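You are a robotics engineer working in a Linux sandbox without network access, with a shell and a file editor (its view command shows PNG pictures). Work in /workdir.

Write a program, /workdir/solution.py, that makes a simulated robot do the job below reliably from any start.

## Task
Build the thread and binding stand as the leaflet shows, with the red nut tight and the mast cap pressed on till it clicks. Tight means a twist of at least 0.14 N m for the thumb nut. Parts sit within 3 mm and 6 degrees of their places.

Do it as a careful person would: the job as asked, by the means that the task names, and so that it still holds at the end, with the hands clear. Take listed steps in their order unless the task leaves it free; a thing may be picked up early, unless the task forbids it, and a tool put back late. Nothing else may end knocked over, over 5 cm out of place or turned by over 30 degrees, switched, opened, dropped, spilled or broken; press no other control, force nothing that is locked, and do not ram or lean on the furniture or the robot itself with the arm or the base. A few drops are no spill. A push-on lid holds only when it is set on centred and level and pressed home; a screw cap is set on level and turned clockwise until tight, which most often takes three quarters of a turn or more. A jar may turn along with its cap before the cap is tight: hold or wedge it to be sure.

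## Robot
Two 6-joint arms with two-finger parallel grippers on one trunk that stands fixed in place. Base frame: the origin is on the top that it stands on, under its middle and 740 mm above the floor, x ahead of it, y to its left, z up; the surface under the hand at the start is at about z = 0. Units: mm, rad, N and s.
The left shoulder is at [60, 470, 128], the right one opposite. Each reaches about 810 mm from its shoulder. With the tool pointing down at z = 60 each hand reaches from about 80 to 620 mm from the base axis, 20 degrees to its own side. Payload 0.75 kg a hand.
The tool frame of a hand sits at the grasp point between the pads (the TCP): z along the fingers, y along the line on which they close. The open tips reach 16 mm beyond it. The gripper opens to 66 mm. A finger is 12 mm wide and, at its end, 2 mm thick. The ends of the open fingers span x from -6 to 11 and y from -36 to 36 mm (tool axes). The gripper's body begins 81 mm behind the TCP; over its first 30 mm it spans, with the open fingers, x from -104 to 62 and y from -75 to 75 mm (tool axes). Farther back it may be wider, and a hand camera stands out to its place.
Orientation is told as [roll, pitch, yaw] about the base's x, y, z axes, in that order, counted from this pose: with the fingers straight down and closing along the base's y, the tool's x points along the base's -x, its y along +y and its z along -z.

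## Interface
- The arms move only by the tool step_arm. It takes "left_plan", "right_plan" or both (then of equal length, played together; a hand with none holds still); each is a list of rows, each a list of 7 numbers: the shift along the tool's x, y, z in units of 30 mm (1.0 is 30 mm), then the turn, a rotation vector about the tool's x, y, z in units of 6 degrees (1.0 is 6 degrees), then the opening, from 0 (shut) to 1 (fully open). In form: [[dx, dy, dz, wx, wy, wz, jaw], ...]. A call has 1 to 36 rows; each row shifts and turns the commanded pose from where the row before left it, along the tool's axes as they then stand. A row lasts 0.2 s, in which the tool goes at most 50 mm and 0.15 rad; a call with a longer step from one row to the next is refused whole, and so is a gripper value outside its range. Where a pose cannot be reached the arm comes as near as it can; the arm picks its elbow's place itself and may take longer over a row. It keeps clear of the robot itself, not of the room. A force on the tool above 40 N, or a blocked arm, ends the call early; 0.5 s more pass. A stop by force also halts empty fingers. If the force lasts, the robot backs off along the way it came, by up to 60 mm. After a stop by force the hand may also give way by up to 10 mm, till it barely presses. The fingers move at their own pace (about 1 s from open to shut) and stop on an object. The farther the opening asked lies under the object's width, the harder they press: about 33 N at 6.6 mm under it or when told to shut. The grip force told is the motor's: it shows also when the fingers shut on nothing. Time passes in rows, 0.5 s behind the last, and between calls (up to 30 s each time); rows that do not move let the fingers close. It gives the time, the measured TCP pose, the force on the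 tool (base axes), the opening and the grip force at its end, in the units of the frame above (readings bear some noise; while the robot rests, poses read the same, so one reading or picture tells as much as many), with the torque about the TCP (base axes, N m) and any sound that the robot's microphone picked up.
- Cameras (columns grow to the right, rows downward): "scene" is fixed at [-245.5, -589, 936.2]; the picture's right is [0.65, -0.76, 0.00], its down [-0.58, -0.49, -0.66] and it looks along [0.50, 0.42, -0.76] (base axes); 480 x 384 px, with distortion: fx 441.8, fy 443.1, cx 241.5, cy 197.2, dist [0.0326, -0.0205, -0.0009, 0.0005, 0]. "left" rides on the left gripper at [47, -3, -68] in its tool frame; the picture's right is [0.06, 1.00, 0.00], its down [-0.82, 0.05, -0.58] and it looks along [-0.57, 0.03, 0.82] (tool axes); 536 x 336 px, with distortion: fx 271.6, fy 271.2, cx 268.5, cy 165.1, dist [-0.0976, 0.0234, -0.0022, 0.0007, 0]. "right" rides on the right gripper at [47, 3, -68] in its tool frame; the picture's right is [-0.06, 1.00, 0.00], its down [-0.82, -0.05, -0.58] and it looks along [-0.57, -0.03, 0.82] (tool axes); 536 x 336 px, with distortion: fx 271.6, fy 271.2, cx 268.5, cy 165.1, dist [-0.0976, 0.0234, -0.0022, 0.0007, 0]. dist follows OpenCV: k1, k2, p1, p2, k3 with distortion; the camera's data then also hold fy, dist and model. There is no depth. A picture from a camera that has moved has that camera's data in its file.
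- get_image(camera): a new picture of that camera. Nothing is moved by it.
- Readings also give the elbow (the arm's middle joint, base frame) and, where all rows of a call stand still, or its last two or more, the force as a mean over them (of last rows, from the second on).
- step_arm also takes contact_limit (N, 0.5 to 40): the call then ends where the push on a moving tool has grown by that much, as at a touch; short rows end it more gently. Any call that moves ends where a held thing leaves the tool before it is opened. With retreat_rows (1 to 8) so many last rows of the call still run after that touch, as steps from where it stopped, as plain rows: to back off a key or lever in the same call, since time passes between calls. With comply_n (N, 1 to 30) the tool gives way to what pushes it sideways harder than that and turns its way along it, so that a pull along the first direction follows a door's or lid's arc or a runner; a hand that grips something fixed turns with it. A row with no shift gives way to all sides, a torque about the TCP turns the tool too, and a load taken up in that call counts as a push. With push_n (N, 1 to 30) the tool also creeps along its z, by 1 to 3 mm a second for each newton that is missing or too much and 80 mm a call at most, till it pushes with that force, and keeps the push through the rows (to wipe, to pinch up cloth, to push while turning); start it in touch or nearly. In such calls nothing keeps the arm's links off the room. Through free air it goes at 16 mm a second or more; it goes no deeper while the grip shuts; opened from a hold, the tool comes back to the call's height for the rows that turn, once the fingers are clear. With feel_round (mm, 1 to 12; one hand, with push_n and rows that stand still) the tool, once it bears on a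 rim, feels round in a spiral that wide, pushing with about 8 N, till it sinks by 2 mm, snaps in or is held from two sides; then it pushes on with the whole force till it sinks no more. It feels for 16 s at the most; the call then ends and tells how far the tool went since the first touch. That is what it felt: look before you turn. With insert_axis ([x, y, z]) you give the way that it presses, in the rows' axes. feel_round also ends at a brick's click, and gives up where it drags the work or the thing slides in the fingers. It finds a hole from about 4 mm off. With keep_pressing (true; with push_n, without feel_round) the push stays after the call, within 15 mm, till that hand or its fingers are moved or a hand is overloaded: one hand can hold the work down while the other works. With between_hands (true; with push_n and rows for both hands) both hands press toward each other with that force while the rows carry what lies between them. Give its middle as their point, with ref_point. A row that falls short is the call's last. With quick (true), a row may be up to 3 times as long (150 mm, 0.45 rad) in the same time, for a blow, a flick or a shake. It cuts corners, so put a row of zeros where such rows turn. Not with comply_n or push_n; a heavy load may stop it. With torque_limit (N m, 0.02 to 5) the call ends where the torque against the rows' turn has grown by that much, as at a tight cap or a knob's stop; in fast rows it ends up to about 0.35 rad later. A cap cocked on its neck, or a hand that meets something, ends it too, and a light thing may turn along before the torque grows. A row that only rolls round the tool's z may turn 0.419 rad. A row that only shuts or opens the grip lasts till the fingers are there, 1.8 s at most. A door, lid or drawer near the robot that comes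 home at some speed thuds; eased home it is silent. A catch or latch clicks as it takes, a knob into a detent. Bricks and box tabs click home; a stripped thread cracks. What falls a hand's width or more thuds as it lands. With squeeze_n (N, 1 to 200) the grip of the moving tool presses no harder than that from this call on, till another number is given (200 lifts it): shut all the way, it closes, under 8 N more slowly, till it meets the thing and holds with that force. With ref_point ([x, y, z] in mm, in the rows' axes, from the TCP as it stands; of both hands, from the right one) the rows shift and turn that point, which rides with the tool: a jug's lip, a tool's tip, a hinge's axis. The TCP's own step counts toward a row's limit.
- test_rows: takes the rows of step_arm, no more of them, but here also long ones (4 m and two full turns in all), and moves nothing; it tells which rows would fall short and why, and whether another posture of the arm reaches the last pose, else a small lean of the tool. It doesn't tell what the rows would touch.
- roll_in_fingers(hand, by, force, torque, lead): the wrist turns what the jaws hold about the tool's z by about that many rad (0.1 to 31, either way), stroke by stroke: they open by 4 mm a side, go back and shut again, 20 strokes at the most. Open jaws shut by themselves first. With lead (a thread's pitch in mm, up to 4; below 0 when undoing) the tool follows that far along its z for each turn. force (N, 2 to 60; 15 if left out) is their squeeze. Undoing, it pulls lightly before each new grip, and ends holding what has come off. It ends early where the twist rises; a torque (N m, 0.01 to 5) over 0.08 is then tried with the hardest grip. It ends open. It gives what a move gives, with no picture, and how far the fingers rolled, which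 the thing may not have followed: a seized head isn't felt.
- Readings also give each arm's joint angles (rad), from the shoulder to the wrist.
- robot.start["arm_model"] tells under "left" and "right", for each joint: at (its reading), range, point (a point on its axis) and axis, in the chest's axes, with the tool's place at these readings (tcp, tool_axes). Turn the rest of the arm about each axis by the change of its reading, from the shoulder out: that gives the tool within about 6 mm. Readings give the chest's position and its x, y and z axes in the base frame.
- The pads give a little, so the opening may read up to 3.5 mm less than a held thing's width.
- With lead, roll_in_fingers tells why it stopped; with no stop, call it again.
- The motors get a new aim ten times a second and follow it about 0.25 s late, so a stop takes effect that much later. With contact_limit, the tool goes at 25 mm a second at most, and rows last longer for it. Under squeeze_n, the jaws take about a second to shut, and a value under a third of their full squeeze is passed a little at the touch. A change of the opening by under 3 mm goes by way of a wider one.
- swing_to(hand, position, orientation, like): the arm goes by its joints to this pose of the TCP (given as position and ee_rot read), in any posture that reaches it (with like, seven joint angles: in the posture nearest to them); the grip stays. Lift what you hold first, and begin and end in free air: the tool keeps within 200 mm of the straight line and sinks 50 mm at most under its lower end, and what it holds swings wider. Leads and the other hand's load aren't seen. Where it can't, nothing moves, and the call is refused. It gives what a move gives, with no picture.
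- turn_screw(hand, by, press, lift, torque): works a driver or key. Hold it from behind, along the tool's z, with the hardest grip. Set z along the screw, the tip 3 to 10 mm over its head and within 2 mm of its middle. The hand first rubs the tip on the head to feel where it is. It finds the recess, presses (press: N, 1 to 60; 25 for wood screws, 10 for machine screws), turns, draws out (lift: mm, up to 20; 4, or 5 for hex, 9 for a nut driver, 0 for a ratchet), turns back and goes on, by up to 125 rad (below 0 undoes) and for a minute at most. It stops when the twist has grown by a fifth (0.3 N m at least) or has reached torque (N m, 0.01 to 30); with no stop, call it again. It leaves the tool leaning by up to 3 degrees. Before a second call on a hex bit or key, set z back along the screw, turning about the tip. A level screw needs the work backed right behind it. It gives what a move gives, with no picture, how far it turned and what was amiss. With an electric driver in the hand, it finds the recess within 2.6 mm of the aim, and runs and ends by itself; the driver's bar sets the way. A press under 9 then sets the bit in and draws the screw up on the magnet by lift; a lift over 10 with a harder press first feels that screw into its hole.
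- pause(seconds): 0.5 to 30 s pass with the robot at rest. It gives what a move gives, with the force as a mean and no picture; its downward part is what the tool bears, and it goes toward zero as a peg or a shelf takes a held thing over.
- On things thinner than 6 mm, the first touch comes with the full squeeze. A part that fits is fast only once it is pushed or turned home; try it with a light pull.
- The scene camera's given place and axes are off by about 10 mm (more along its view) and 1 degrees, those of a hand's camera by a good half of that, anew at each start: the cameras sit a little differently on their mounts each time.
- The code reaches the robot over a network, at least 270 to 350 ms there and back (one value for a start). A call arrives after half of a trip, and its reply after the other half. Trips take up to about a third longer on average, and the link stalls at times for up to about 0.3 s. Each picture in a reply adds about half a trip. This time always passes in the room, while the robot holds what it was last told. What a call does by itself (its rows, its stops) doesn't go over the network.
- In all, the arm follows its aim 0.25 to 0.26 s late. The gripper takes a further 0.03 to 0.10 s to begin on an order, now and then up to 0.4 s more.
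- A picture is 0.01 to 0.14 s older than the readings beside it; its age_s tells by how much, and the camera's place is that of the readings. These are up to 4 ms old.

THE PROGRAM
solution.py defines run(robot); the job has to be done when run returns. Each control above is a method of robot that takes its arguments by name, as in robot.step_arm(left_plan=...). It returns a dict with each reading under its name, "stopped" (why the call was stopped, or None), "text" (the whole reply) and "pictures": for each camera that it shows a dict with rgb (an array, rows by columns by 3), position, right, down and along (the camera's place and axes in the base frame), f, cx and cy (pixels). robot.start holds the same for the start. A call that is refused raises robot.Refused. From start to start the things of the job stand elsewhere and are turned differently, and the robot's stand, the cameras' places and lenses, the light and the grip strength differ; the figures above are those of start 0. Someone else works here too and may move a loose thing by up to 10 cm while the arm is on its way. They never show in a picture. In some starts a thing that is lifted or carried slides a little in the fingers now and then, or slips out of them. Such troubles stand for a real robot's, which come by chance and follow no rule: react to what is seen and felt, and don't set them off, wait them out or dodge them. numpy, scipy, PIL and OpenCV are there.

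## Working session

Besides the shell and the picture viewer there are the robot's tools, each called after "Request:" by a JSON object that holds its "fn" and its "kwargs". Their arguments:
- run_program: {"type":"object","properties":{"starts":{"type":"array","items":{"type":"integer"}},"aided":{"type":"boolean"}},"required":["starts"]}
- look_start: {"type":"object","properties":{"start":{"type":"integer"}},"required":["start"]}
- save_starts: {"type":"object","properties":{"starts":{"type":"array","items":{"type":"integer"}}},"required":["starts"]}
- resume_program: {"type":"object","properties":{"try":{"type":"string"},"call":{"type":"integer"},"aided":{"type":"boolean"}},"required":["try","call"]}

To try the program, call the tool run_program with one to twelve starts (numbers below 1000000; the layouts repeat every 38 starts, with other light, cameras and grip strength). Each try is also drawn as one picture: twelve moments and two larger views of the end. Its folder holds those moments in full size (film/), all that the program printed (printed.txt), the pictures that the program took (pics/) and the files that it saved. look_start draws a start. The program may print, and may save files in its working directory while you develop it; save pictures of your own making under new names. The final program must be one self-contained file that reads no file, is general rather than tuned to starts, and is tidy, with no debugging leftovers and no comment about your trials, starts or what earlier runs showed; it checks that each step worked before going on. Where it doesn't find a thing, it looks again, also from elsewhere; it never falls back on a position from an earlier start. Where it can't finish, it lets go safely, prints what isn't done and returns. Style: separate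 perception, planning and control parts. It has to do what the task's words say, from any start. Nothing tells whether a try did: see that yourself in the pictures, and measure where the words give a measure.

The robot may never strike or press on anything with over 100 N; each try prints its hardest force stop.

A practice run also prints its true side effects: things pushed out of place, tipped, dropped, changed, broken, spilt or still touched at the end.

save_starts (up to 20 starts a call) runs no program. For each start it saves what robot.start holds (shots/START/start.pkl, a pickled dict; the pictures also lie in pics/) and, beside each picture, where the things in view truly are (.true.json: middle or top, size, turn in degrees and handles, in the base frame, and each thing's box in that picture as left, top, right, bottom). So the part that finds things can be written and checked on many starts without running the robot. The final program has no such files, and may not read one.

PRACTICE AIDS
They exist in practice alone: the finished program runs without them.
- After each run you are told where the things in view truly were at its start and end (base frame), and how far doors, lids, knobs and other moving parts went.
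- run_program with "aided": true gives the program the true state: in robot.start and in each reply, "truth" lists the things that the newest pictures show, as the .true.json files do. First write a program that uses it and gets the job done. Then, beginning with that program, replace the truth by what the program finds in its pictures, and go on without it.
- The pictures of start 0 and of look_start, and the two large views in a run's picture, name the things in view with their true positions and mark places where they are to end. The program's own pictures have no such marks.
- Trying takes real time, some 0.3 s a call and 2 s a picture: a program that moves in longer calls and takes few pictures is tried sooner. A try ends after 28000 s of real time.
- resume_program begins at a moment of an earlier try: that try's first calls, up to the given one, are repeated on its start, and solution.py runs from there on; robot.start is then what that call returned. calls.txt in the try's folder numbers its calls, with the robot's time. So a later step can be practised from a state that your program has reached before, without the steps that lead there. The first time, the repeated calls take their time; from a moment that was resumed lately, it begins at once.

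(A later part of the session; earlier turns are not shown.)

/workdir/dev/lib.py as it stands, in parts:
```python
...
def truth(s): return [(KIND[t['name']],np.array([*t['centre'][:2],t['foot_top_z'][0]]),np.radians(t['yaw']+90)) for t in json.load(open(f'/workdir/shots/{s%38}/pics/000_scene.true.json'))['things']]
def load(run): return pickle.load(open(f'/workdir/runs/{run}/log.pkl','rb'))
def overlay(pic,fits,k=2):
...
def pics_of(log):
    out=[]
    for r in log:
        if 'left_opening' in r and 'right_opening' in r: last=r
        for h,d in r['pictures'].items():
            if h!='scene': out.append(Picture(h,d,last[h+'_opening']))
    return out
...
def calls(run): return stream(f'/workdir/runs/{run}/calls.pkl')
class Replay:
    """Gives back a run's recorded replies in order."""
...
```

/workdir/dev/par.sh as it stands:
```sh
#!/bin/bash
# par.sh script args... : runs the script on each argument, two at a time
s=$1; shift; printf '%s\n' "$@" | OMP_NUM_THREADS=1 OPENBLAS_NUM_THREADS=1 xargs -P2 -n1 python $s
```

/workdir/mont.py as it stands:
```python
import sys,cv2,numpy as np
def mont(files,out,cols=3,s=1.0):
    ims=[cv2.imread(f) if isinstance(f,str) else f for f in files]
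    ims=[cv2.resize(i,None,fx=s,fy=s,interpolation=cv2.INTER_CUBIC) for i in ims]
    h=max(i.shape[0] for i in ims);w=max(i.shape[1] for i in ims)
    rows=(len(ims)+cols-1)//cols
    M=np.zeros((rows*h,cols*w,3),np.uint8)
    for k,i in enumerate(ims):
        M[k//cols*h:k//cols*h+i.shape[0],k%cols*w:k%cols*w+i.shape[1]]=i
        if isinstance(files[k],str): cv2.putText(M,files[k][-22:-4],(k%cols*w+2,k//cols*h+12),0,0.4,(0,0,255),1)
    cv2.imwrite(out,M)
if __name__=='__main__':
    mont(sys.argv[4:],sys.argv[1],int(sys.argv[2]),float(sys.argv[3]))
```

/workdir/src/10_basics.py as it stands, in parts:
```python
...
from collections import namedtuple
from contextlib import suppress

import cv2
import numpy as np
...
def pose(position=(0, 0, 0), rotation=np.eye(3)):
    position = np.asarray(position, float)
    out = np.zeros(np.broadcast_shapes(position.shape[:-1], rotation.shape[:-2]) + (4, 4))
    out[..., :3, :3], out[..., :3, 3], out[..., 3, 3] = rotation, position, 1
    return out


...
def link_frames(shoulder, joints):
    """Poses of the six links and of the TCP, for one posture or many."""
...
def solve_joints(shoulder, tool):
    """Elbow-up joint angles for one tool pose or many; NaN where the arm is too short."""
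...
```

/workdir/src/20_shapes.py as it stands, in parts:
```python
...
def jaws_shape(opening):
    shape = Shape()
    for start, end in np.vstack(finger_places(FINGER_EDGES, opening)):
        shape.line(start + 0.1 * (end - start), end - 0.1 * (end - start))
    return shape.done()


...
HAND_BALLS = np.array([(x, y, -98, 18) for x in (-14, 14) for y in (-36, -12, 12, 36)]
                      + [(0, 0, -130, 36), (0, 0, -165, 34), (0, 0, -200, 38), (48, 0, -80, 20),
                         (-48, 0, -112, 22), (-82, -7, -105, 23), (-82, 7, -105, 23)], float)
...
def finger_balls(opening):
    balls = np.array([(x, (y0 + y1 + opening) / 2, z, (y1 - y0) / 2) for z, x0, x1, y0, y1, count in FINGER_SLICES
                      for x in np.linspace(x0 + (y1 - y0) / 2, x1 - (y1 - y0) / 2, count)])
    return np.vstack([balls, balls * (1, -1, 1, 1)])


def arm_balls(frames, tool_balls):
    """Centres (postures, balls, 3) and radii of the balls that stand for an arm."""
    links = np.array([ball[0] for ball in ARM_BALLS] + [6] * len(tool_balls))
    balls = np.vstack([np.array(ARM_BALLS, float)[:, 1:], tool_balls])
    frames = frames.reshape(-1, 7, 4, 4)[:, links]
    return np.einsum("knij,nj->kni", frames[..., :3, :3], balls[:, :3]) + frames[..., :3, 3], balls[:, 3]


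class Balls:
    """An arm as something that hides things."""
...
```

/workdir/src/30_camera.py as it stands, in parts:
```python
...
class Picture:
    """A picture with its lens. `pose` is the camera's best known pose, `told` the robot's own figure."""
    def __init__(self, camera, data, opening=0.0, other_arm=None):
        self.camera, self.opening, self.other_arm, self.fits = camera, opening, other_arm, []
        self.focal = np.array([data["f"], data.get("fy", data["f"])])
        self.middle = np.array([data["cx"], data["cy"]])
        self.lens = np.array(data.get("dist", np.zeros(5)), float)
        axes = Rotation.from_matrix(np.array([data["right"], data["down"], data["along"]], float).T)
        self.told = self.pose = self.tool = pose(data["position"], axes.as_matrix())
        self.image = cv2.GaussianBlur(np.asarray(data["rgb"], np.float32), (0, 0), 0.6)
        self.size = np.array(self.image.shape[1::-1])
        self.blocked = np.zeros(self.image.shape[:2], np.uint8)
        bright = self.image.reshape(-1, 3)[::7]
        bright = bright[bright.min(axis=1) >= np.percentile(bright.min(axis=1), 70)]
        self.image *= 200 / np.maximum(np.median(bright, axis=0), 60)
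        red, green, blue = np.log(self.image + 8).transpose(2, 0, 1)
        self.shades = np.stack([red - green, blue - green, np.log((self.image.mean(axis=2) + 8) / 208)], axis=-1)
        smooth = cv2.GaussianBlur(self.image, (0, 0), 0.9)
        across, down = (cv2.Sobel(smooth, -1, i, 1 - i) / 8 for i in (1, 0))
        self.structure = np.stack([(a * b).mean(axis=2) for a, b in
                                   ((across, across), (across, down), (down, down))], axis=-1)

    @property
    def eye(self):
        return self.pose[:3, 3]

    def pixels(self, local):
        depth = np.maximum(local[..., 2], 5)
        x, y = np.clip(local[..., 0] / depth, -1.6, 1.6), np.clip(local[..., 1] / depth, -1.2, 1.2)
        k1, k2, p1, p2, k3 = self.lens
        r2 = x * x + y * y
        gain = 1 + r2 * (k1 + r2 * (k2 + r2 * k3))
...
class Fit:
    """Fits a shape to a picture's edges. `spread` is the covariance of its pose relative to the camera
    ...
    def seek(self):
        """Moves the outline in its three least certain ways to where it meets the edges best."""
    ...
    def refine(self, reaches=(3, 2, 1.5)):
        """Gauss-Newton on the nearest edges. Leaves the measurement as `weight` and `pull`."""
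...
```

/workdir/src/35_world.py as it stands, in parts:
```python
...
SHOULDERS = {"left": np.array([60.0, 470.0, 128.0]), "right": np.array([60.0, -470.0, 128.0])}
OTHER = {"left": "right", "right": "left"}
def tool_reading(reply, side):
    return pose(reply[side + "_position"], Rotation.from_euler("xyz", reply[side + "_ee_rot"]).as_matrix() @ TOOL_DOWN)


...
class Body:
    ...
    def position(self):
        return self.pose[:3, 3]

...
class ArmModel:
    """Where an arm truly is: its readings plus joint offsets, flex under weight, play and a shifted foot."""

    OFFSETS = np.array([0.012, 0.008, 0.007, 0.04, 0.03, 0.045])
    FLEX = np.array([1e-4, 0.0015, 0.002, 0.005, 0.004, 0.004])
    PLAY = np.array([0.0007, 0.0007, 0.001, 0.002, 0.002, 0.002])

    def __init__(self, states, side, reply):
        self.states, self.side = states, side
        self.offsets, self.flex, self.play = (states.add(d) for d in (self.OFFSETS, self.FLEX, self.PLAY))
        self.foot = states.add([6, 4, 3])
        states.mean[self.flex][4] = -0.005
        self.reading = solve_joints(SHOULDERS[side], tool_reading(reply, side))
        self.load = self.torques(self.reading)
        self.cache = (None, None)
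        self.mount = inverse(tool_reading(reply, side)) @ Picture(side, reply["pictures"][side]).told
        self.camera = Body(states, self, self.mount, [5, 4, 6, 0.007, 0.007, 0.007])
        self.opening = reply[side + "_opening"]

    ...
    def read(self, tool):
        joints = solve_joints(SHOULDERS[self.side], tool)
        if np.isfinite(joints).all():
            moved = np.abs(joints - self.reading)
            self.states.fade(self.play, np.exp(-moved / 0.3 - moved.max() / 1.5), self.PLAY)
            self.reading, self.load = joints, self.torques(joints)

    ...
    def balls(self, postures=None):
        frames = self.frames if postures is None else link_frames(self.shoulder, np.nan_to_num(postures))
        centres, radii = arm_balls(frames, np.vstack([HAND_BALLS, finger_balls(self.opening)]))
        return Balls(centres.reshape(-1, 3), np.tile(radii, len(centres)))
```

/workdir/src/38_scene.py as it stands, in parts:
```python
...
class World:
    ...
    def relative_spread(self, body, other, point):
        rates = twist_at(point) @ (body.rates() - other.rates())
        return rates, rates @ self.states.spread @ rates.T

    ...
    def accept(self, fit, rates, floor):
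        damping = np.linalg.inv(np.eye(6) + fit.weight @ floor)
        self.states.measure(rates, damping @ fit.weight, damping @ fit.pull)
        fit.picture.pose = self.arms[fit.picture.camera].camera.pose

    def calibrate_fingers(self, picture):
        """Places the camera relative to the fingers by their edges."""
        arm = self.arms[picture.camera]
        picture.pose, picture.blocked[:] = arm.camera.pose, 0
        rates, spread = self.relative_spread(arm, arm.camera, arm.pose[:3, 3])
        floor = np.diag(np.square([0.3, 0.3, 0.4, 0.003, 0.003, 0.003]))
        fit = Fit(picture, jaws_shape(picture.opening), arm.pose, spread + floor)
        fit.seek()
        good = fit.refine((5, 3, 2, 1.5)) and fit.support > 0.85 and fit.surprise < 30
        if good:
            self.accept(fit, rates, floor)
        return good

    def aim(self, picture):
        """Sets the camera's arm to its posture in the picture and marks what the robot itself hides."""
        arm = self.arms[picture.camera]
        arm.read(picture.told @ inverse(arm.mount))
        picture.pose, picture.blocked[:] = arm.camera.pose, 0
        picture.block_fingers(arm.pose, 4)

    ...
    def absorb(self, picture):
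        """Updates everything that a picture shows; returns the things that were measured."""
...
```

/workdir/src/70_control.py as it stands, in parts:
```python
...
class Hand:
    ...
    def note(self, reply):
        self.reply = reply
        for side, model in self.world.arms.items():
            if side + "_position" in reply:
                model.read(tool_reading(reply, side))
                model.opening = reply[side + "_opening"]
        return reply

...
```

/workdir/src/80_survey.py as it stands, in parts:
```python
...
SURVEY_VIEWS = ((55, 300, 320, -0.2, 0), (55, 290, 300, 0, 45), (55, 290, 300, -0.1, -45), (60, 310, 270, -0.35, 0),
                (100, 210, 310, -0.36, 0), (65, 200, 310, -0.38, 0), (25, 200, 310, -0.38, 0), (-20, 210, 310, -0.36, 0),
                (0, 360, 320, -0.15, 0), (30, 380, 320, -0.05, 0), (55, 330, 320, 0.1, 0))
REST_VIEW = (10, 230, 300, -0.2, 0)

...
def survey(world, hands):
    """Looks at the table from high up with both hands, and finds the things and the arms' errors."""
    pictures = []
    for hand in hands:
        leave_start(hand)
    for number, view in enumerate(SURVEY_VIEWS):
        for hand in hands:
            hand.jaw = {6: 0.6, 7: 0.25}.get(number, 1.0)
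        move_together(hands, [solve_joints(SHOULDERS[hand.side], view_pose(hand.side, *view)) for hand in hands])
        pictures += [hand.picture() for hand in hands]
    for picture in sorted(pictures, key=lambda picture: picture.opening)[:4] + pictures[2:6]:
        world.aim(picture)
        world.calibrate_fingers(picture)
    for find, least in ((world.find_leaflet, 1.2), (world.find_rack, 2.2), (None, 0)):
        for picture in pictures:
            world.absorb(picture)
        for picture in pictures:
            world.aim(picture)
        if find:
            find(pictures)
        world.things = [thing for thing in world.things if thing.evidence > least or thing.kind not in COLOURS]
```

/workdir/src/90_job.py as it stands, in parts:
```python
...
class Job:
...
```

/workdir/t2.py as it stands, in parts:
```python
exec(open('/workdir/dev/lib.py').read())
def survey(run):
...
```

View /workdir/v/a.png

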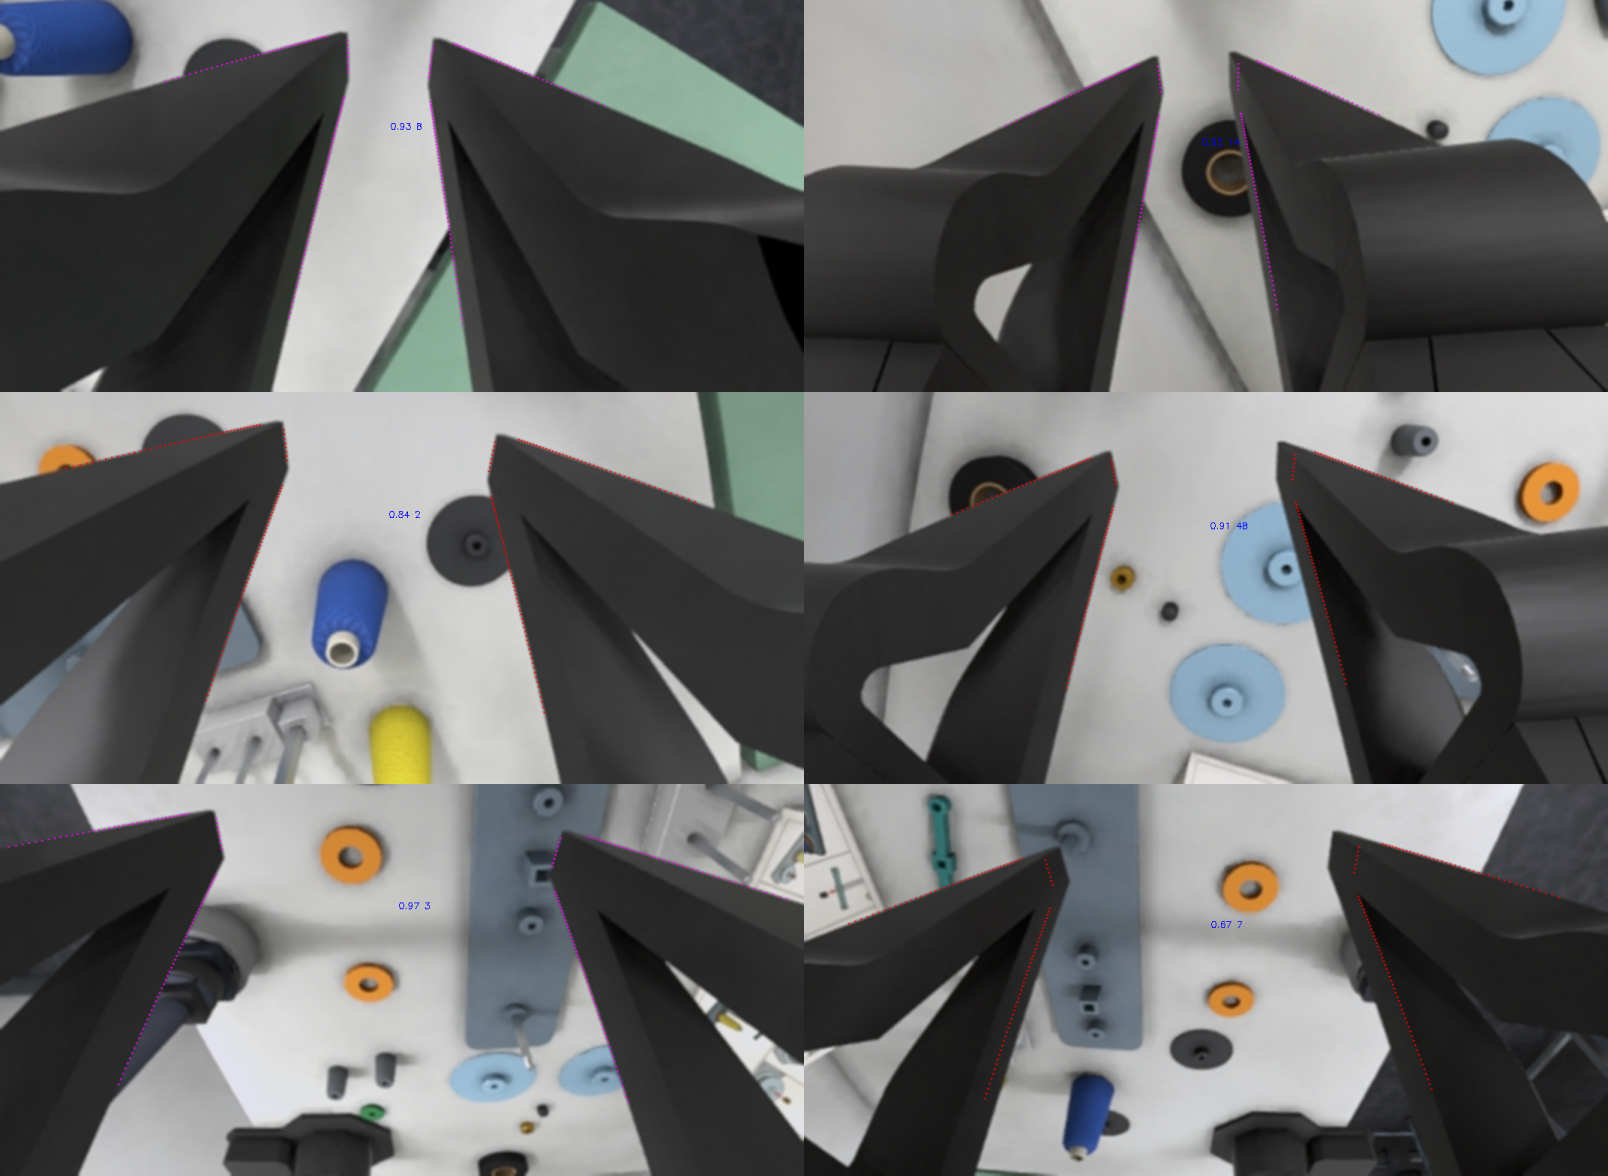

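```bash
cd /workdir && python - <<'E'
import re
p='src/30_camera.py'; s=open(p).read()
old=s[s.index('        self.image = cv2.GaussianBlur(np.asarray(data["rgb"]'):s.index('    @property\n    def eye')]
new='''        image = cv2.GaussianBlur(np.asarray(data["rgb"], np.float32), (0, 0), 0.6)
        self.size = np.array(image.shape[1::-1])
        bright = image.reshape(-1, 3)[::7]
        bright = bright[bright.min(axis=1) >= np.percentile(bright.min(axis=1), 70)]
        self.analyse(image * (200 / np.maximum(np.median(bright, axis=0), 60)))

    def analyse(self, image):
        self.image, self.blocked = image, np.zeros(image.shape[:2], np.uint8)
        red, green, blue = np.log(image + 8).transpose(2, 0, 1)
        self.shades = np.stack([red - green, blue - green, np.log((image.mean(axis=2) + 8) / 208)], axis=-1)
        smooth = cv2.GaussianBlur(image, (0, 0), 0.9)
        across, down = (cv2.Sobel(smooth, -1, i, 1 - i) / 8 for i in (1, 0))
        self.structure = np.stack([(a * b).mean(axis=2) for a, b in
                                   ((across, across), (across, down), (down, down))], axis=-1)

'''
s=s.replace(old,new); open(p,'w').write(s)
p='src/38_scene.py'; s=open(p).read()
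old=s[s.index('    def calibrate_fingers'):s.index('    def aim(self')]
new='''    def calibrate_fingers(self, pictures):
        """Places a camera relative to its fingers, the one thing that is dark in all its pictures of an opening."""
        picture = copy(pictures[0])
        picture.analyse(np.clip(np.max([each.image for each in pictures], axis=0), 80, 150))
        self.aim(picture)
        arm, picture.blocked[:] = self.arms[picture.camera], 0
        rates, spread = self.relative_spread(arm, arm.camera, arm.pose[:3, 3])
        floor = np.diag(np.square([0.2, 0.2, 0.3, 0.003, 0.003, 0.003]))
        fit = Fit(picture, jaws_shape(picture.opening), arm.pose, spread + floor)
        fit.seek()
        good = fit.refine((14, 9, 6, 4, 3, 2, 1.5)) and fit.support > 0.6 and fit.surprise < 40
        picture.fits.append((fit, good, "fingers"))
        if good:
            self.accept(fit, rates, floor)
        return good

'''
s=s.replace(old,new); open(p,'w').write(s)
p='src/10_basics.py'; s=open(p).read()
s=s.replace('from contextlib import suppress\n','from contextlib import suppress\nfrom copy import copy\n'); open(p,'w').write(s)
p='dev/lib.py'; s=open(p).read()
s=s.replace("out.append(Picture(h,d,last[h+'_opening']))","out.append(Picture(h,d,last[h+'_opening'],arm_at(last,OTHER[h])))")
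s+='''
def arm_at(r,side):
    c,rad=arm_balls(link_frames(SHOULDERS[side],solve_joints(SHOULDERS[side],tool_reading(r,side))),np.vstack([HAND_BALLS,finger_balls(66)])); return Balls(c[0],rad)
def survey_log(run):
    import os
    if os.path.exists(f'/workdir/runs/{run}/log.pkl'): return load(run)
    return [r for n,nm,k,r in calls(run) if n<=39]
'''
open(p,'w').write(s)
E
cat > t.py <<'E'
exec(open('/workdir/dev/lib.py').read())
ims=[]
for run in sys.argv[1:]:
    log=survey_log(run); W=World(log[0]); P=pics_of(log)[2:]
    for side in SHOULDERS:
        msg=''
        for o in sorted({round(p.opening/8) for p in P if p.camera==side},reverse=True):
            Q=[p for p in P if p.camera==side and round(p.opening/8)==o]
            g=W.calibrate_fingers(Q); f=Q[0].fits[-1][0]; msg+=' %d:%d %.2f %4.1f'%(Q[0].opening,g,f.support,f.surprise)
            if o==2: ims.append(cv2.resize(overlay(f.picture,[(f,g,'')],1)[60:,100:436],None,fx=.8,fy=.8))
        print(run,side,msg,W.states.mean[W.arms[side].camera.part]*[1,1,1,1e3,1e3,1e3])
while len(ims)%6: ims.append(ims[0]*0)
cv2.imwrite('v/a.png',np.vstack([np.hstack(ims[i:i+6]) for i in range(0,len(ims),6)]))
E
python t.py 017_start0 017_start1 $(cd runs; ls -d 007_* 008_*)
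```

```text
017_start0 left  65:1 1.00  2.8 40:1 0.98  2.6 17:1 0.93  4.0 [  3.12  -0.12   2.54  -3.15   1.52 -10.38]
017_start0 right  66:1 1.00  2.4 40:1 0.90  2.7 17:1 0.87  1.0 [ 3.25  3.67 -4.69  6.35 -2.05  1.61]
017_start1 left  66:1 1.00  7.2 40:1 0.80  1.2 15:1 0.89  4.7 [ 2.79  0.79 15.12 -3.07  6.28 -1.01]
017_start1 right  66:1 1.00  8.5 40:1 0.92  5.9 16:1 0.81  1.2 [  3.05   3.02  -7.81 -13.43 -11.4   -4.33]
007_start1 left  66:1 1.00  7.2 44:1 0.98  0.5 22:1 1.00  2.1 0:0 0.35  8.1 [ 2.84  0.88 14.91 -2.73  5.31 -2.17]
007_start1 right  66:1 1.00  9.4 44:1 1.00  1.9 22:1 1.00  1.1 0:0 0.33  5.5 [  2.96   2.87  -7.45 -13.67 -10.82  -4.86]
007_start15 left  66:1 1.00  1.5 43:1 0.94  0.4 22:1 1.00  0.6 0:0 0.38  6.2 [ 0.4  -1.69 -5.16 -4.81 -0.17 -0.41]
007_start15 right  66:1 1.00  5.8 44:1 0.98  0.8 22:1 1.00  0.5 0:0 0.31  2.1 [ 2.51  8.17 -3.43  6.4   1.62  3.55]
007_start27 left  66:1 1.00  1.2 43:1 0.94  1.1 21:1 0.87  2.8 0:0 0.29  8.5 [ 3.57 -1.58  2.4  -2.29  2.27 -5.25]
007_start27 right  66:1 1.00  3.6 44:1 0.99  0.9 22:1 1.00  0.8 0:0 0.37  5.8 [-0.13 -1.16 -4.27 -7.89 -1.84 -8.1 ]
007_start29 left  66:1 1.00  2.4 44:1 0.88  0.6 22:1 0.94  1.4 0:0 0.29  4.4 [ 1.86  3.44 -3.02  2.46  9.48  2.67]
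007_start29 right  65:1 1.00  1.8 43:1 0.97  1.9 21:1 0.99  3.0 0:0 0.37  5.5 [-1.29 -1.85 -1.42  7.17  5.17  6.25]
008_start10 left  66:1 1.00  8.2 40:1 0.99  2.8 16:1 0.89  0.3 [ -1.5    5.37 -14.68   2.85   4.45   3.01]
008_start10 right  66:1 1.00  7.9 40:1 1.00  0.5 16:1 1.00  2.2 [ -2.43  -1.15 -14.22  -7.02  -3.66   7.91]
008_start13 left  66:1 1.00  5.5 39:1 1.00  3.9 16:1 1.00  2.9 [ 3.46  0.69 -2.59 -3.91 16.23 -8.12]
008_start13 right  66:1 1.00  3.6 40:1 0.94  1.7 16:1 0.99  1.3 [ 2.41 -0.92 -9.   -3.85 -3.51  4.66]
008_start14 left  66:1 1.00  3.9 40:1 0.90  0.5 17:1 0.99  0.6 [ 5.12  3.8   0.94 -2.91  7.43 -7.14]
008_start14 right  65:1 1.00  5.4 39:1 0.90  0.2 16:1 0.85  0.5 [  1.59   3.71 -11.62  -3.74  -4.69   1.57]
008_start2 left  66:1 1.00  3.0 40:1 0.95  0.2 16:1 1.00  0.7 [-3.23  5.33  2.56 -5.4   2.81 -1.36]
008_start2 right  66:1 1.00  4.2 40:1 0.98  1.0 17:1 1.00  0.2 [ -2.62  -3.27  -3.12 -10.8   -8.66  -1.08]
008_start20 left  66:1 1.00  2.6 40:1 1.00  1.7 16:1 0.91  0.3 [ 0.46  2.31 -8.83  0.41  2.06  2.73]
008_start20 right  65:1 1.00  5.0 40:1 0.96  3.7 17:1 0.86  0.6 [ -3.52   4.77  -4.41  -5.85 -12.61   0.87]
008_start24 left  66:1 1.00  3.1 40:1 0.96  0.4 17:1 0.86  1.6 [-2.57  5.45 -1.27 -1.06  4.15 -2.64]
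008_start24 right  65:1 1.00  4.4 40:1 0.91  2.4 16:1 0.85  1.7 [ 1.91  6.06 -3.45  9.16 -0.94  6.51]
008_start3 left  65:1 1.00  5.2 40:1 0.98  0.7 17:1 0.89  3.6 [-1.63 -6.56 -2.33 -1.68 11.94  0.75]
008_start3 right  66:1 1.00  3.6 40:1 0.87  1.8 17:1 0.99  3.4 [ -1.03   0.46  -9.46   2.71 -11.3    0.87]
008_start30 left  65:1 1.00  1.2 40:1 0.95  3.3 16:1 0.92  2.6 [-0.16 -1.64 -0.9  -1.13  7.52 -1.86]
008_start30 right  66:1 1.00  5.4 39:1 0.92  3.7 16:1 0.93  1.9 [-3.47  2.97 11.23  5.21 -3.46 -3.23]
008_start34 left  65:1 1.00  2.4 39:1 1.00  2.2 17:1 0.94  4.9 [-1.28 -0.31 -0.24 -5.73 -2.36 10.56]
008_start34 right  65:1 1.00  3.2 39:1 0.99  3.3 17:1 0.88  2.7 [ 4.16  6.12  1.59 -0.21 -6.55 -0.19]
008_start37 left  66:1 1.00  0.9 40:1 0.85  0.5 16:1 0.98  2.4 [ 1.5   2.84  0.14 -0.21 -0.17 -5.79]
008_start37 right  66:1 1.00  4.0 39:1 1.00  3.1 16:1 0.99  0.7 [-2.82  3.67 -6.46  2.69 -4.09 -7.89]
008_start6 left  65:1 1.00  8.3 39:1 0.99  1.5 17:1 0.96  2.2 [ 0.73  5.54 10.42  7.57  9.81  5.45]
008_start6 right  66:1 1.00  3.9 40:1 0.89  2.0 16:1 0.89  1.0 [ 3.24 -0.87 -7.72  5.6   4.69 -3.85]
008_start9 left  66:1 1.00  2.4 40:1 0.87  0.6 16:1 0.94  0.5 [-0.01 -0.23 -1.92 -8.11  8.89 -5.02]
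008_start9 right  65:1 1.00  5.4 40:1 0.95  4.7 17:1 0.97  0.4 [ 7.72  5.34 -5.12 -1.14  5.08  3.39]
```

```bash
cd /workdir && python - <<'E'
p='src/80_survey.py'; s=open(p).read()
old=s[s.index('    for picture in sorted(pictures, key=lambda picture: picture.opening)'):s.index('    for find, least in')]
new='''    for first in (0, 1):
        for jaw in sorted(set(SURVEY_JAWS), reverse=True):
            world.calibrate_fingers([picture for picture, used in zip(pictures[first::2], SURVEY_JAWS) if used == jaw])
'''
s=s.replace(old,new)
s=s.replace('''    for number, view in enumerate(SURVEY_VIEWS):
        for hand in hands:
            hand.jaw = {6: 0.6, 7: 0.25}.get(number, 1.0)
''','''    for view, jaw in zip(SURVEY_VIEWS, SURVEY_JAWS):
        for hand in hands:
            hand.jaw = jaw
''')
s=s.replace('REST_VIEW = ','SURVEY_JAWS = (1, 1, 1, 1, 1, 1, 0.6, 0.25, 1, 1, 1)\nREST_VIEW = ')
open(p,'w').write(s)
p='src/35_world.py'; s=open(p).read()
s=s.replace('[5, 4, 6, 0.007, 0.007, 0.007]','[4, 4.5, 7.5, 0.008, 0.008, 0.007]')
open(p,'w').write(s)
E
cat > t.py <<'E'
exec(open('/workdir/dev/lib.py').read())
run=sys.argv[1]
R=Replay(run); job=Job(R); w=job.world
survey(w,list(job.hands.values()))
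T=truth(int(run.split('start')[1]))
for t in w.things:
    c=[p for k,p,y in T if k==t.kind]
    print('  ',t.kind,t.position[:2],min((t.position-p for p in c),key=norm)[:2] if c else '',round(t.evidence,1))
def st():
  m=w.states.mean
  for a in w.arms.values(): print(a.side,(m[a.offsets]*1e3).round(),(m[a.camera.part]*[1,1,1,1e3,1e3,1e3]).round(),(m[a.flex][1:5]*1e3).round(1),m[a.foot])
st()
ims=[]
for n,nm,k,r in R.it:
    if nm!='get_image': job.hands['left'].note(r); continue
    c=k['camera']; p=Picture(c,r['pictures'][c],w.arms[c].opening,w.arms[OTHER[c]].balls()); w.absorb(p)
    print(n,c,[(k,round(f.support,2),round(f.surprise)) for f,ok,k in p.fits if k[:3]!='new'])
st()
E
dev/par.sh t.py 017_start1 > a1.txt; cut -c1-250 a1.txt
```

```text
   base [335.17   0.05]  27.2
   blue cone [361.01 304.44] [-1.99 -1.56] 14.8
   foam [164.52  95.64] [-4.48 -1.36] 28.6
   guide [480.05 -81.06]  23.4
   nut [437.48  36.13]  16.9
   plate [195.53 206.23] [-3.47 -0.77] 11.9
   plate [355.84 430.04] [-2.16 -0.96] 9.2
   disc [ 321.54 -287.69] [-6.46 -2.69] 17.4
   collar [ 391.7  -437.93] [-6.3  -2.93] 14.8
   holder [ 166.67 -225.12] [-6.33 -2.12] 15.1
   cap [ 409.62 -380.5 ]  20.6
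   foam [161.42 -70.68] [-5.58 -1.68] 29.4
   yellow cone [531.   290.36] [-2.   -3.64] 8.9
   disc [ 486.16 -288.17] [-7.84 -4.17] 14.7
   roll [ 361.04 -582.17] [-6.96 -3.17] 9.8
   felt [ 131.28 -364.92] [-5.72 -2.92] 7.7
   holder [  93.78 -252.66] [-6.22 -1.66] 11.5
   leaflet [560. -80.]  0.0
   rack [470.73 202.06]  5.1
   mast [470.76 202.12] [-4.24 -2.88] 1.9
   pin [470.44 154.1 ] [-4.56 -2.9 ] 2.3
   pin [470.18 106.1 ] [-4.82 -2.9 ] 4.9
left [ -9.  13.  -5.  -1. -17. -53.] [ 3.  1. 15. -5.  5. -2.] [-0.1 -0.8 -1.6 -3.2] [-7.17  1.5   1.88]
right [ 2.  4.  0. -4.  3. 40.] [  3.   3.  -8. -16. -12.  -3.] [ 0.2  0.3  1.5 -6.1] [-5.62 -3.39  0.24]
42 left [('base', 1.0, 0), ('nut', 0.52, 1), ('rack', 0.85, 2), ('pin', 0.82, 5)]
44 left [('base', 1.0, 1), ('rack', 1.0, 0), ('pin', 0.85, 0)]
54 left [('base', 1.0, 0), ('nut', 0.56, 0), ('rack', 0.88, 2), ('pin', 0.23, 0)]
56 left [('base', 0.81, 2), ('guide', 0.1, 0), ('nut', 0.32, 0), ('rack', 0.78, 4)]
59 right [('base', 0.81, 21), ('guide', 0.81, 1), ('blue cone', 0.27, 3), ('yellow cone', 0.81, 13), ('plate', 0.85, 17), ('nut', 0.86, 1), ('mast', 1.0, 2), ('rack', 0.77, 0), ('pin', 0.98, 3), ('pin', 0.26, 1)]
61 right [('base', 0.82, 1), ('blue cone', 0.77, 5), ('plate', 0.9, 15), ('foam', 1.0, 2), ('nut', 0.62, 3), ('mast', 0.87, 0), ('rack', 0.73, 4), ('pin', 0.08, 0)]
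68 right [('base', 0.81, 5), ('blue cone', 0.84, 1), ('plate', 0.89, 3), ('foam', 1.0, 0), ('nut', 0.65, 1), ('mast', 0.93, 0), ('rack', 0.76, 5), ('pin', 0.12, 0)]
72 right [('base', 0.83, 3), ('blue cone', 0.8, 1), ('plate', 0.89, 3), ('foam', 1.0, 0), ('nut', 0.66, 1), ('mast', 0.92, 0), ('rack', 0.79, 4), ('pin', 0.08, 0)]
78 right [('base', 0.8, 3), ('blue cone', 0.79, 2), ('plate', 0.89, 5), ('foam', 1.0, 1), ('nut', 0.69, 0), ('mast', 0.94, 0), ('rack', 0.77, 3), ('pin', 0.08, 0)]
84 right [('base', 0.78, 3), ('blue cone', 0.76, 1), ('plate', 0.89, 2), ('foam', 1.0, 0), ('nut', 0.68, 0), ('mast', 0.95, 0), ('rack', 0.79, 3), ('pin', 0.16, 0)]
88 right [('base', 0.79, 4), ('blue cone', 0.81, 0), ('plate', 0.88, 2), ('foam', 1.0, 1), ('nut', 0.66, 2), ('mast', 0.94, 0), ('rack', 0.77, 3), ('pin', 0.08, 0)]
91 right [('base', 0.79, 12), ('guide', 0.65, 2), ('blue cone', 0.71, 8), ('yellow cone', 0.86, 0), ('plate', 0.89, 3), ('nut', 0.88, 1), ('mast', 0.92, 1), ('rack', 0.76, 2), ('pin', 0.96, 1), ('pin', 0.19, 0)]
99 right [('base', 0.78, 1), ('guide', 0.66, 1), ('blue cone', 0.7, 0), ('yellow cone', 0.88, 0), ('plate', 0.88, 1), ('nut', 0.93, 1), ('rack', 0.78, 1), ('pin', 0.79, 0), ('pin', 0.19, 0)]
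102 right [('base', 0.78, 1), ('guide', 0.72, 1), ('blue cone', 0.72, 0), ('yellow cone', 0.85, 0), ('plate', 0.87, 1), ('nut', 0.93, 1), ('mast', 0.87, 0), ('rack', 0.74, 2), ('pin', 0.98, 0), ('pin', 0.26, 0)]
105 left [('mast', 0.88, 0), ('rack', 0.66, 3), ('pin', 0.87, 1), ('pin', 0.06, 0)]
107 left [('rack', 0.62, 0), ('pin', 0.85, 1), ('pin', 0.12, 0)]
left [ -6.  14.  -7.   0. -13. -53.] [ 3.  1. 15. -5.  5. -2.] [-0.4 -1.4 -4.5 -3.7] [-8.73  0.63  0.8 ]
right [-2. -1. -4. -4.  7. 34.] [  4.   3.  -7. -14. -14.  -3.] [  0.8   0.2 -11.7  -4.1] [-5.52 -2.42 -1.56]
```

```bash
cd /workdir && sed -i 's/PLAY = np.array(\[0.0007, 0.0007, 0.001, 0.002, 0.002, 0.002\])/PLAY = np.array([0.0012, 0.0012, 0.0018, 0.004, 0.004, 0.004])/' src/35_world.py && dev/par.sh t.py 017_start1 017_start0 > a1.txt; grep -v '^   ' a1.txt | cut -c1-200 | grep -v '^\(72\|78\|84\|88\|75\|82\) '
```

```text
left [ -8.  11.  -3.  -1. -20. -52.] [ 3.  1. 15. -3.  6. -2.] [ 0.1 -0.5 -0.9 -4.2] [-7.59  1.41  2.41]
right [ 0.  3.  1. -3.  2. 39.] [  3.   3.  -8. -16. -13.  -4.] [ 0.2  0.3  0.6 -5.4] [-6.19 -3.23  0.33]
42 left [('base', 1.0, 10), ('nut', 0.27, 3), ('rack', 0.56, 12), ('pin', 0.07, 1)]
44 left [('base', 1.0, 6), ('rack', 0.56, 0), ('pin', 0.08, 0)]
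54 left [('base', 1.0, 3), ('nut', 0.27, 3), ('rack', 0.52, 2), ('pin', 0.27, 5)]
56 left [('base', 0.82, 6), ('guide', 0.12, 0), ('nut', 0.36, 0), ('rack', 0.75, 1)]
59 right [('base', 0.84, 16), ('guide', 0.7, 1), ('blue cone', 0.62, 9), ('yellow cone', 0.86, 0), ('plate', 0.88, 4), ('nut', 0.83, 1), ('mast', 1.0, 2), ('rack', 0.78, 0), ('pin', 0.98, 2), ('pin', 
61 right [('base', 0.82, 0), ('blue cone', 0.76, 2), ('plate', 0.91, 13), ('foam', 1.0, 1), ('nut', 0.64, 2), ('mast', 0.88, 0), ('rack', 0.72, 4), ('pin', 0.08, 0)]
68 right [('base', 0.82, 4), ('blue cone', 0.83, 1), ('plate', 0.88, 5), ('foam', 1.0, 0), ('nut', 0.68, 1), ('mast', 0.92, 0), ('rack', 0.76, 4), ('pin', 0.12, 0)]
91 right [('base', 0.8, 8), ('guide', 0.62, 2), ('blue cone', 0.75, 3), ('yellow cone', 0.92, 0), ('plate', 0.88, 1), ('nut', 0.88, 1), ('mast', 0.94, 1), ('rack', 0.78, 1), ('pin', 0.96, 0), ('pin', 
99 right [('base', 0.77, 1), ('guide', 0.63, 1), ('blue cone', 0.7, 0), ('yellow cone', 0.88, 0), ('plate', 0.86, 0), ('nut', 0.9, 1), ('rack', 0.77, 1), ('pin', 0.75, 0), ('pin', 0.34, 1)]
102 right [('base', 0.79, 1), ('guide', 0.72, 0), ('blue cone', 0.71, 0), ('yellow cone', 0.88, 0), ('plate', 0.87, 0), ('nut', 0.88, 1), ('mast', 0.87, 0), ('rack', 0.74, 1), ('pin', 0.98, 0), ('pin'
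105 left [('rack', 0.67, 6), ('pin', 0.89, 2), ('pin', 0.07, 0)]
107 left [('rack', 0.63, 1), ('pin', 0.87, 0), ('pin', 0.09, 0)]
left [ -5.   8.  -6.   1. -18. -51.] [ 3.  1. 15. -3.  5. -2.] [ 0.9 -0.7 -2.5 -5.2] [-9.36  0.53  1.64]
right [-3. -1. -3. -4.  8. 34.] [  4.   3.  -8. -15. -15.  -4.] [ 0.8 -0.3 -7.7 -4.7] [-6.15 -2.26 -1.69]
left [  3.   6.   0. -16. -19. -29.] [  3.  -0.   3.  -5.  -1. -11.] [-0.3  0.7  0.1 -5.3] [1.21 3.09 2.44]
right [  1.   2.   0. -15. -35.  30.] [ 3.  4. -5.  7.  0.  2.] [-0.1 -0.2 -0.7 -4.9] [-4.62  0.46 -0.15]
42 left [('base', 0.84, 1), ('holder', 0.91, 1), ('nut', 0.76, 3), ('rack', 1.0, 3), ('pin', 0.91, 2)]
44 left [('base', 0.97, 0), ('holder', 1.0, 0), ('nut', 0.76, 2), ('rack', 0.93, 2), ('pin', 0.71, 6), ('pin', 0.88, 2)]
54 left [('base', 0.88, 1), ('nut', 0.41, 2), ('rack', 1.0, 1), ('pin', 0.34, 1)]
56 left [('base', 0.82, 2), ('guide', 0.47, 0), ('cap', 0.96, 2), ('mast', 0.91, 0), ('rack', 0.75, 1)]
59 right [('base', 0.87, 2), ('guide', 0.85, 1), ('plate', 0.89, 2), ('foam', 1.0, 6), ('holder', 0.75, 0), ('mast', 0.92, 1), ('rack', 0.84, 2), ('pin', 0.45, 0), ('pin', 0.25, 0)]
62 right [('base', 0.84, 3), ('blue cone', 0.75, 1), ('yellow cone', 0.93, 0), ('plate', 0.96, 3), ('plate', 1.0, 2), ('foam', 0.97, 0), ('mast', 0.99, 1), ('rack', 0.68, 7), ('pin', 0.61, 0), ('pin',
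68 right [('base', 0.78, 2), ('blue cone', 0.67, 0), ('yellow cone', 0.83, 0), ('plate', 0.95, 1), ('plate', 1.0, 2), ('foam', 0.85, 0), ('mast', 1.0, 1), ('rack', 0.73, 4), ('pin', 0.0, 0)]
92 right [('base', 0.79, 2), ('blue cone', 0.64, 0), ('yellow cone', 0.9, 0), ('plate', 0.97, 1), ('plate', 1.0, 1), ('foam', 0.94, 0), ('mast', 1.0, 0), ('rack', 0.82, 1), ('pin', 0.0, 0)]
95 right [('base', 0.78, 1), ('blue cone', 0.76, 0), ('yellow cone', 0.93, 0), ('plate', 0.98, 1), ('plate', 1.0, 1), ('foam', 0.94, 0), ('mast', 1.0, 0), ('rack', 0.68, 1), ('pin', 0.0, 0)]
99 right [('base', 1.0, 0), ('plate', 0.89, 1), ('foam', 1.0, 1), ('mast', 0.94, 2), ('rack', 0.79, 1), ('pin', 0.94, 3), ('pin', 0.12, 0)]
101 right [('base', 1.0, 0), ('plate', 0.89, 0), ('mast', 0.92, 0), ('rack', 0.85, 1), ('pin', 0.91, 2), ('pin', 0.0, 0)]
105 right [('plate', 0.88, 0), ('mast', 0.9, 1), ('rack', 0.79, 1), ('pin', 0.81, 18), ('pin', 0.03, 0)]
107 right [('base', 0.83, 3), ('yellow cone', 0.9, 0), ('plate', 0.91, 2), ('foam', 0.83, 1), ('mast', 0.94, 0), ('rack', 0.86, 1), ('pin', 0.08, 0)]
110 left [('base', 0.84, 2), ('guide', 0.94, 2), ('yellow cone', 0.77, 1), ('plate', 0.89, 1), ('holder', 0.93, 0), ('nut', 0.86, 1), ('mast', 0.9, 0), ('rack', 0.94, 0), ('pin', 0.0, 0), ('pin', 0.02
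112 left [('base', 0.82, 2), ('guide', 0.79, 2), ('disc', 0.88, 3), ('holder', 0.97, 7), ('nut', 0.73, 1), ('collar', 0.96, 1), ('cap', 1.0, 4), ('rack', 0.86, 2), ('pin', 0.71, 4)]
122 left [('base', 0.83, 2), ('guide', 0.86, 0), ('disc', 0.9, 1), ('holder', 1.0, 3), ('nut', 0.71, 1), ('collar', 0.98, 0), ('cap', 1.0, 2), ('rack', 0.87, 2), ('pin', 0.21, 0)]
125 left [('base', 0.82, 1), ('guide', 0.87, 0), ('disc', 0.86, 1), ('holder', 0.99, 3), ('nut', 0.77, 1), ('collar', 0.96, 0), ('cap', 1.0, 2), ('rack', 0.85, 2), ('pin', 0.21, 0)]
129 left [('base', 0.74, 6), ('plate', 0.91, 7)]
131 left [('base', 0.88, 10), ('plate', 0.88, 7)]
135 left [('base', 0.85, 7), ('plate', 0.05, 1)]
137 left [('base', 0.1, 6), ('guide', 0.87, 1), ('nut', 0.77, 0), ('collar', 1.0, 0), ('cap', 1.0, 3), ('mast', 0.81, 0), ('rack', 0.47, 1), ('pin', 0.05, 0)]
140 right [('base', 0.89, 1), ('blue cone', 0.89, 0), ('plate', 0.14, 0), ('plate', 0.91, 2), ('foam', 1.0, 1), ('holder', 0.9, 1), ('mast', 0.96, 1), ('rack', 0.82, 0), ('pin', 0.07, 0), ('pin', 0.06
142 right [('base', 0.93, 1), ('plate', 0.95, 2), ('foam', 0.98, 1), ('mast', 0.79, 1), ('rack', 0.8, 0), ('pin', 0.14, 0), ('pin', 0.05, 0)]
156 right [('base', 0.55, 0), ('plate', 1.0, 0), ('foam', 0.85, 0), ('mast', 0.84, 1), ('rack', 0.88, 0), ('pin', 0.06, 0), ('pin', 0.12, 0)]
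159 right [('base', 0.52, 0), ('plate', 0.94, 1), ('foam', 0.85, 0), ('mast', 0.8, 0), ('rack', 0.88, 0), ('pin', 0.11, 0), ('pin', 0.07, 0)]
left [  2.   5.  -5. -14.  -7. -31.] [  4.  -0.   2.  -5.  -3. -12.] [ 0.1 -1.3 -1.3 -4.7] [ 2.16  2.45 -1.11]
right [  1.  -0.   1. -15. -35.  30.] [ 3.  4. -4.  8.  1.  2.] [-0.2 -0.2 -3.8 -4.6] [-4.32  1.03 -0.58]
```

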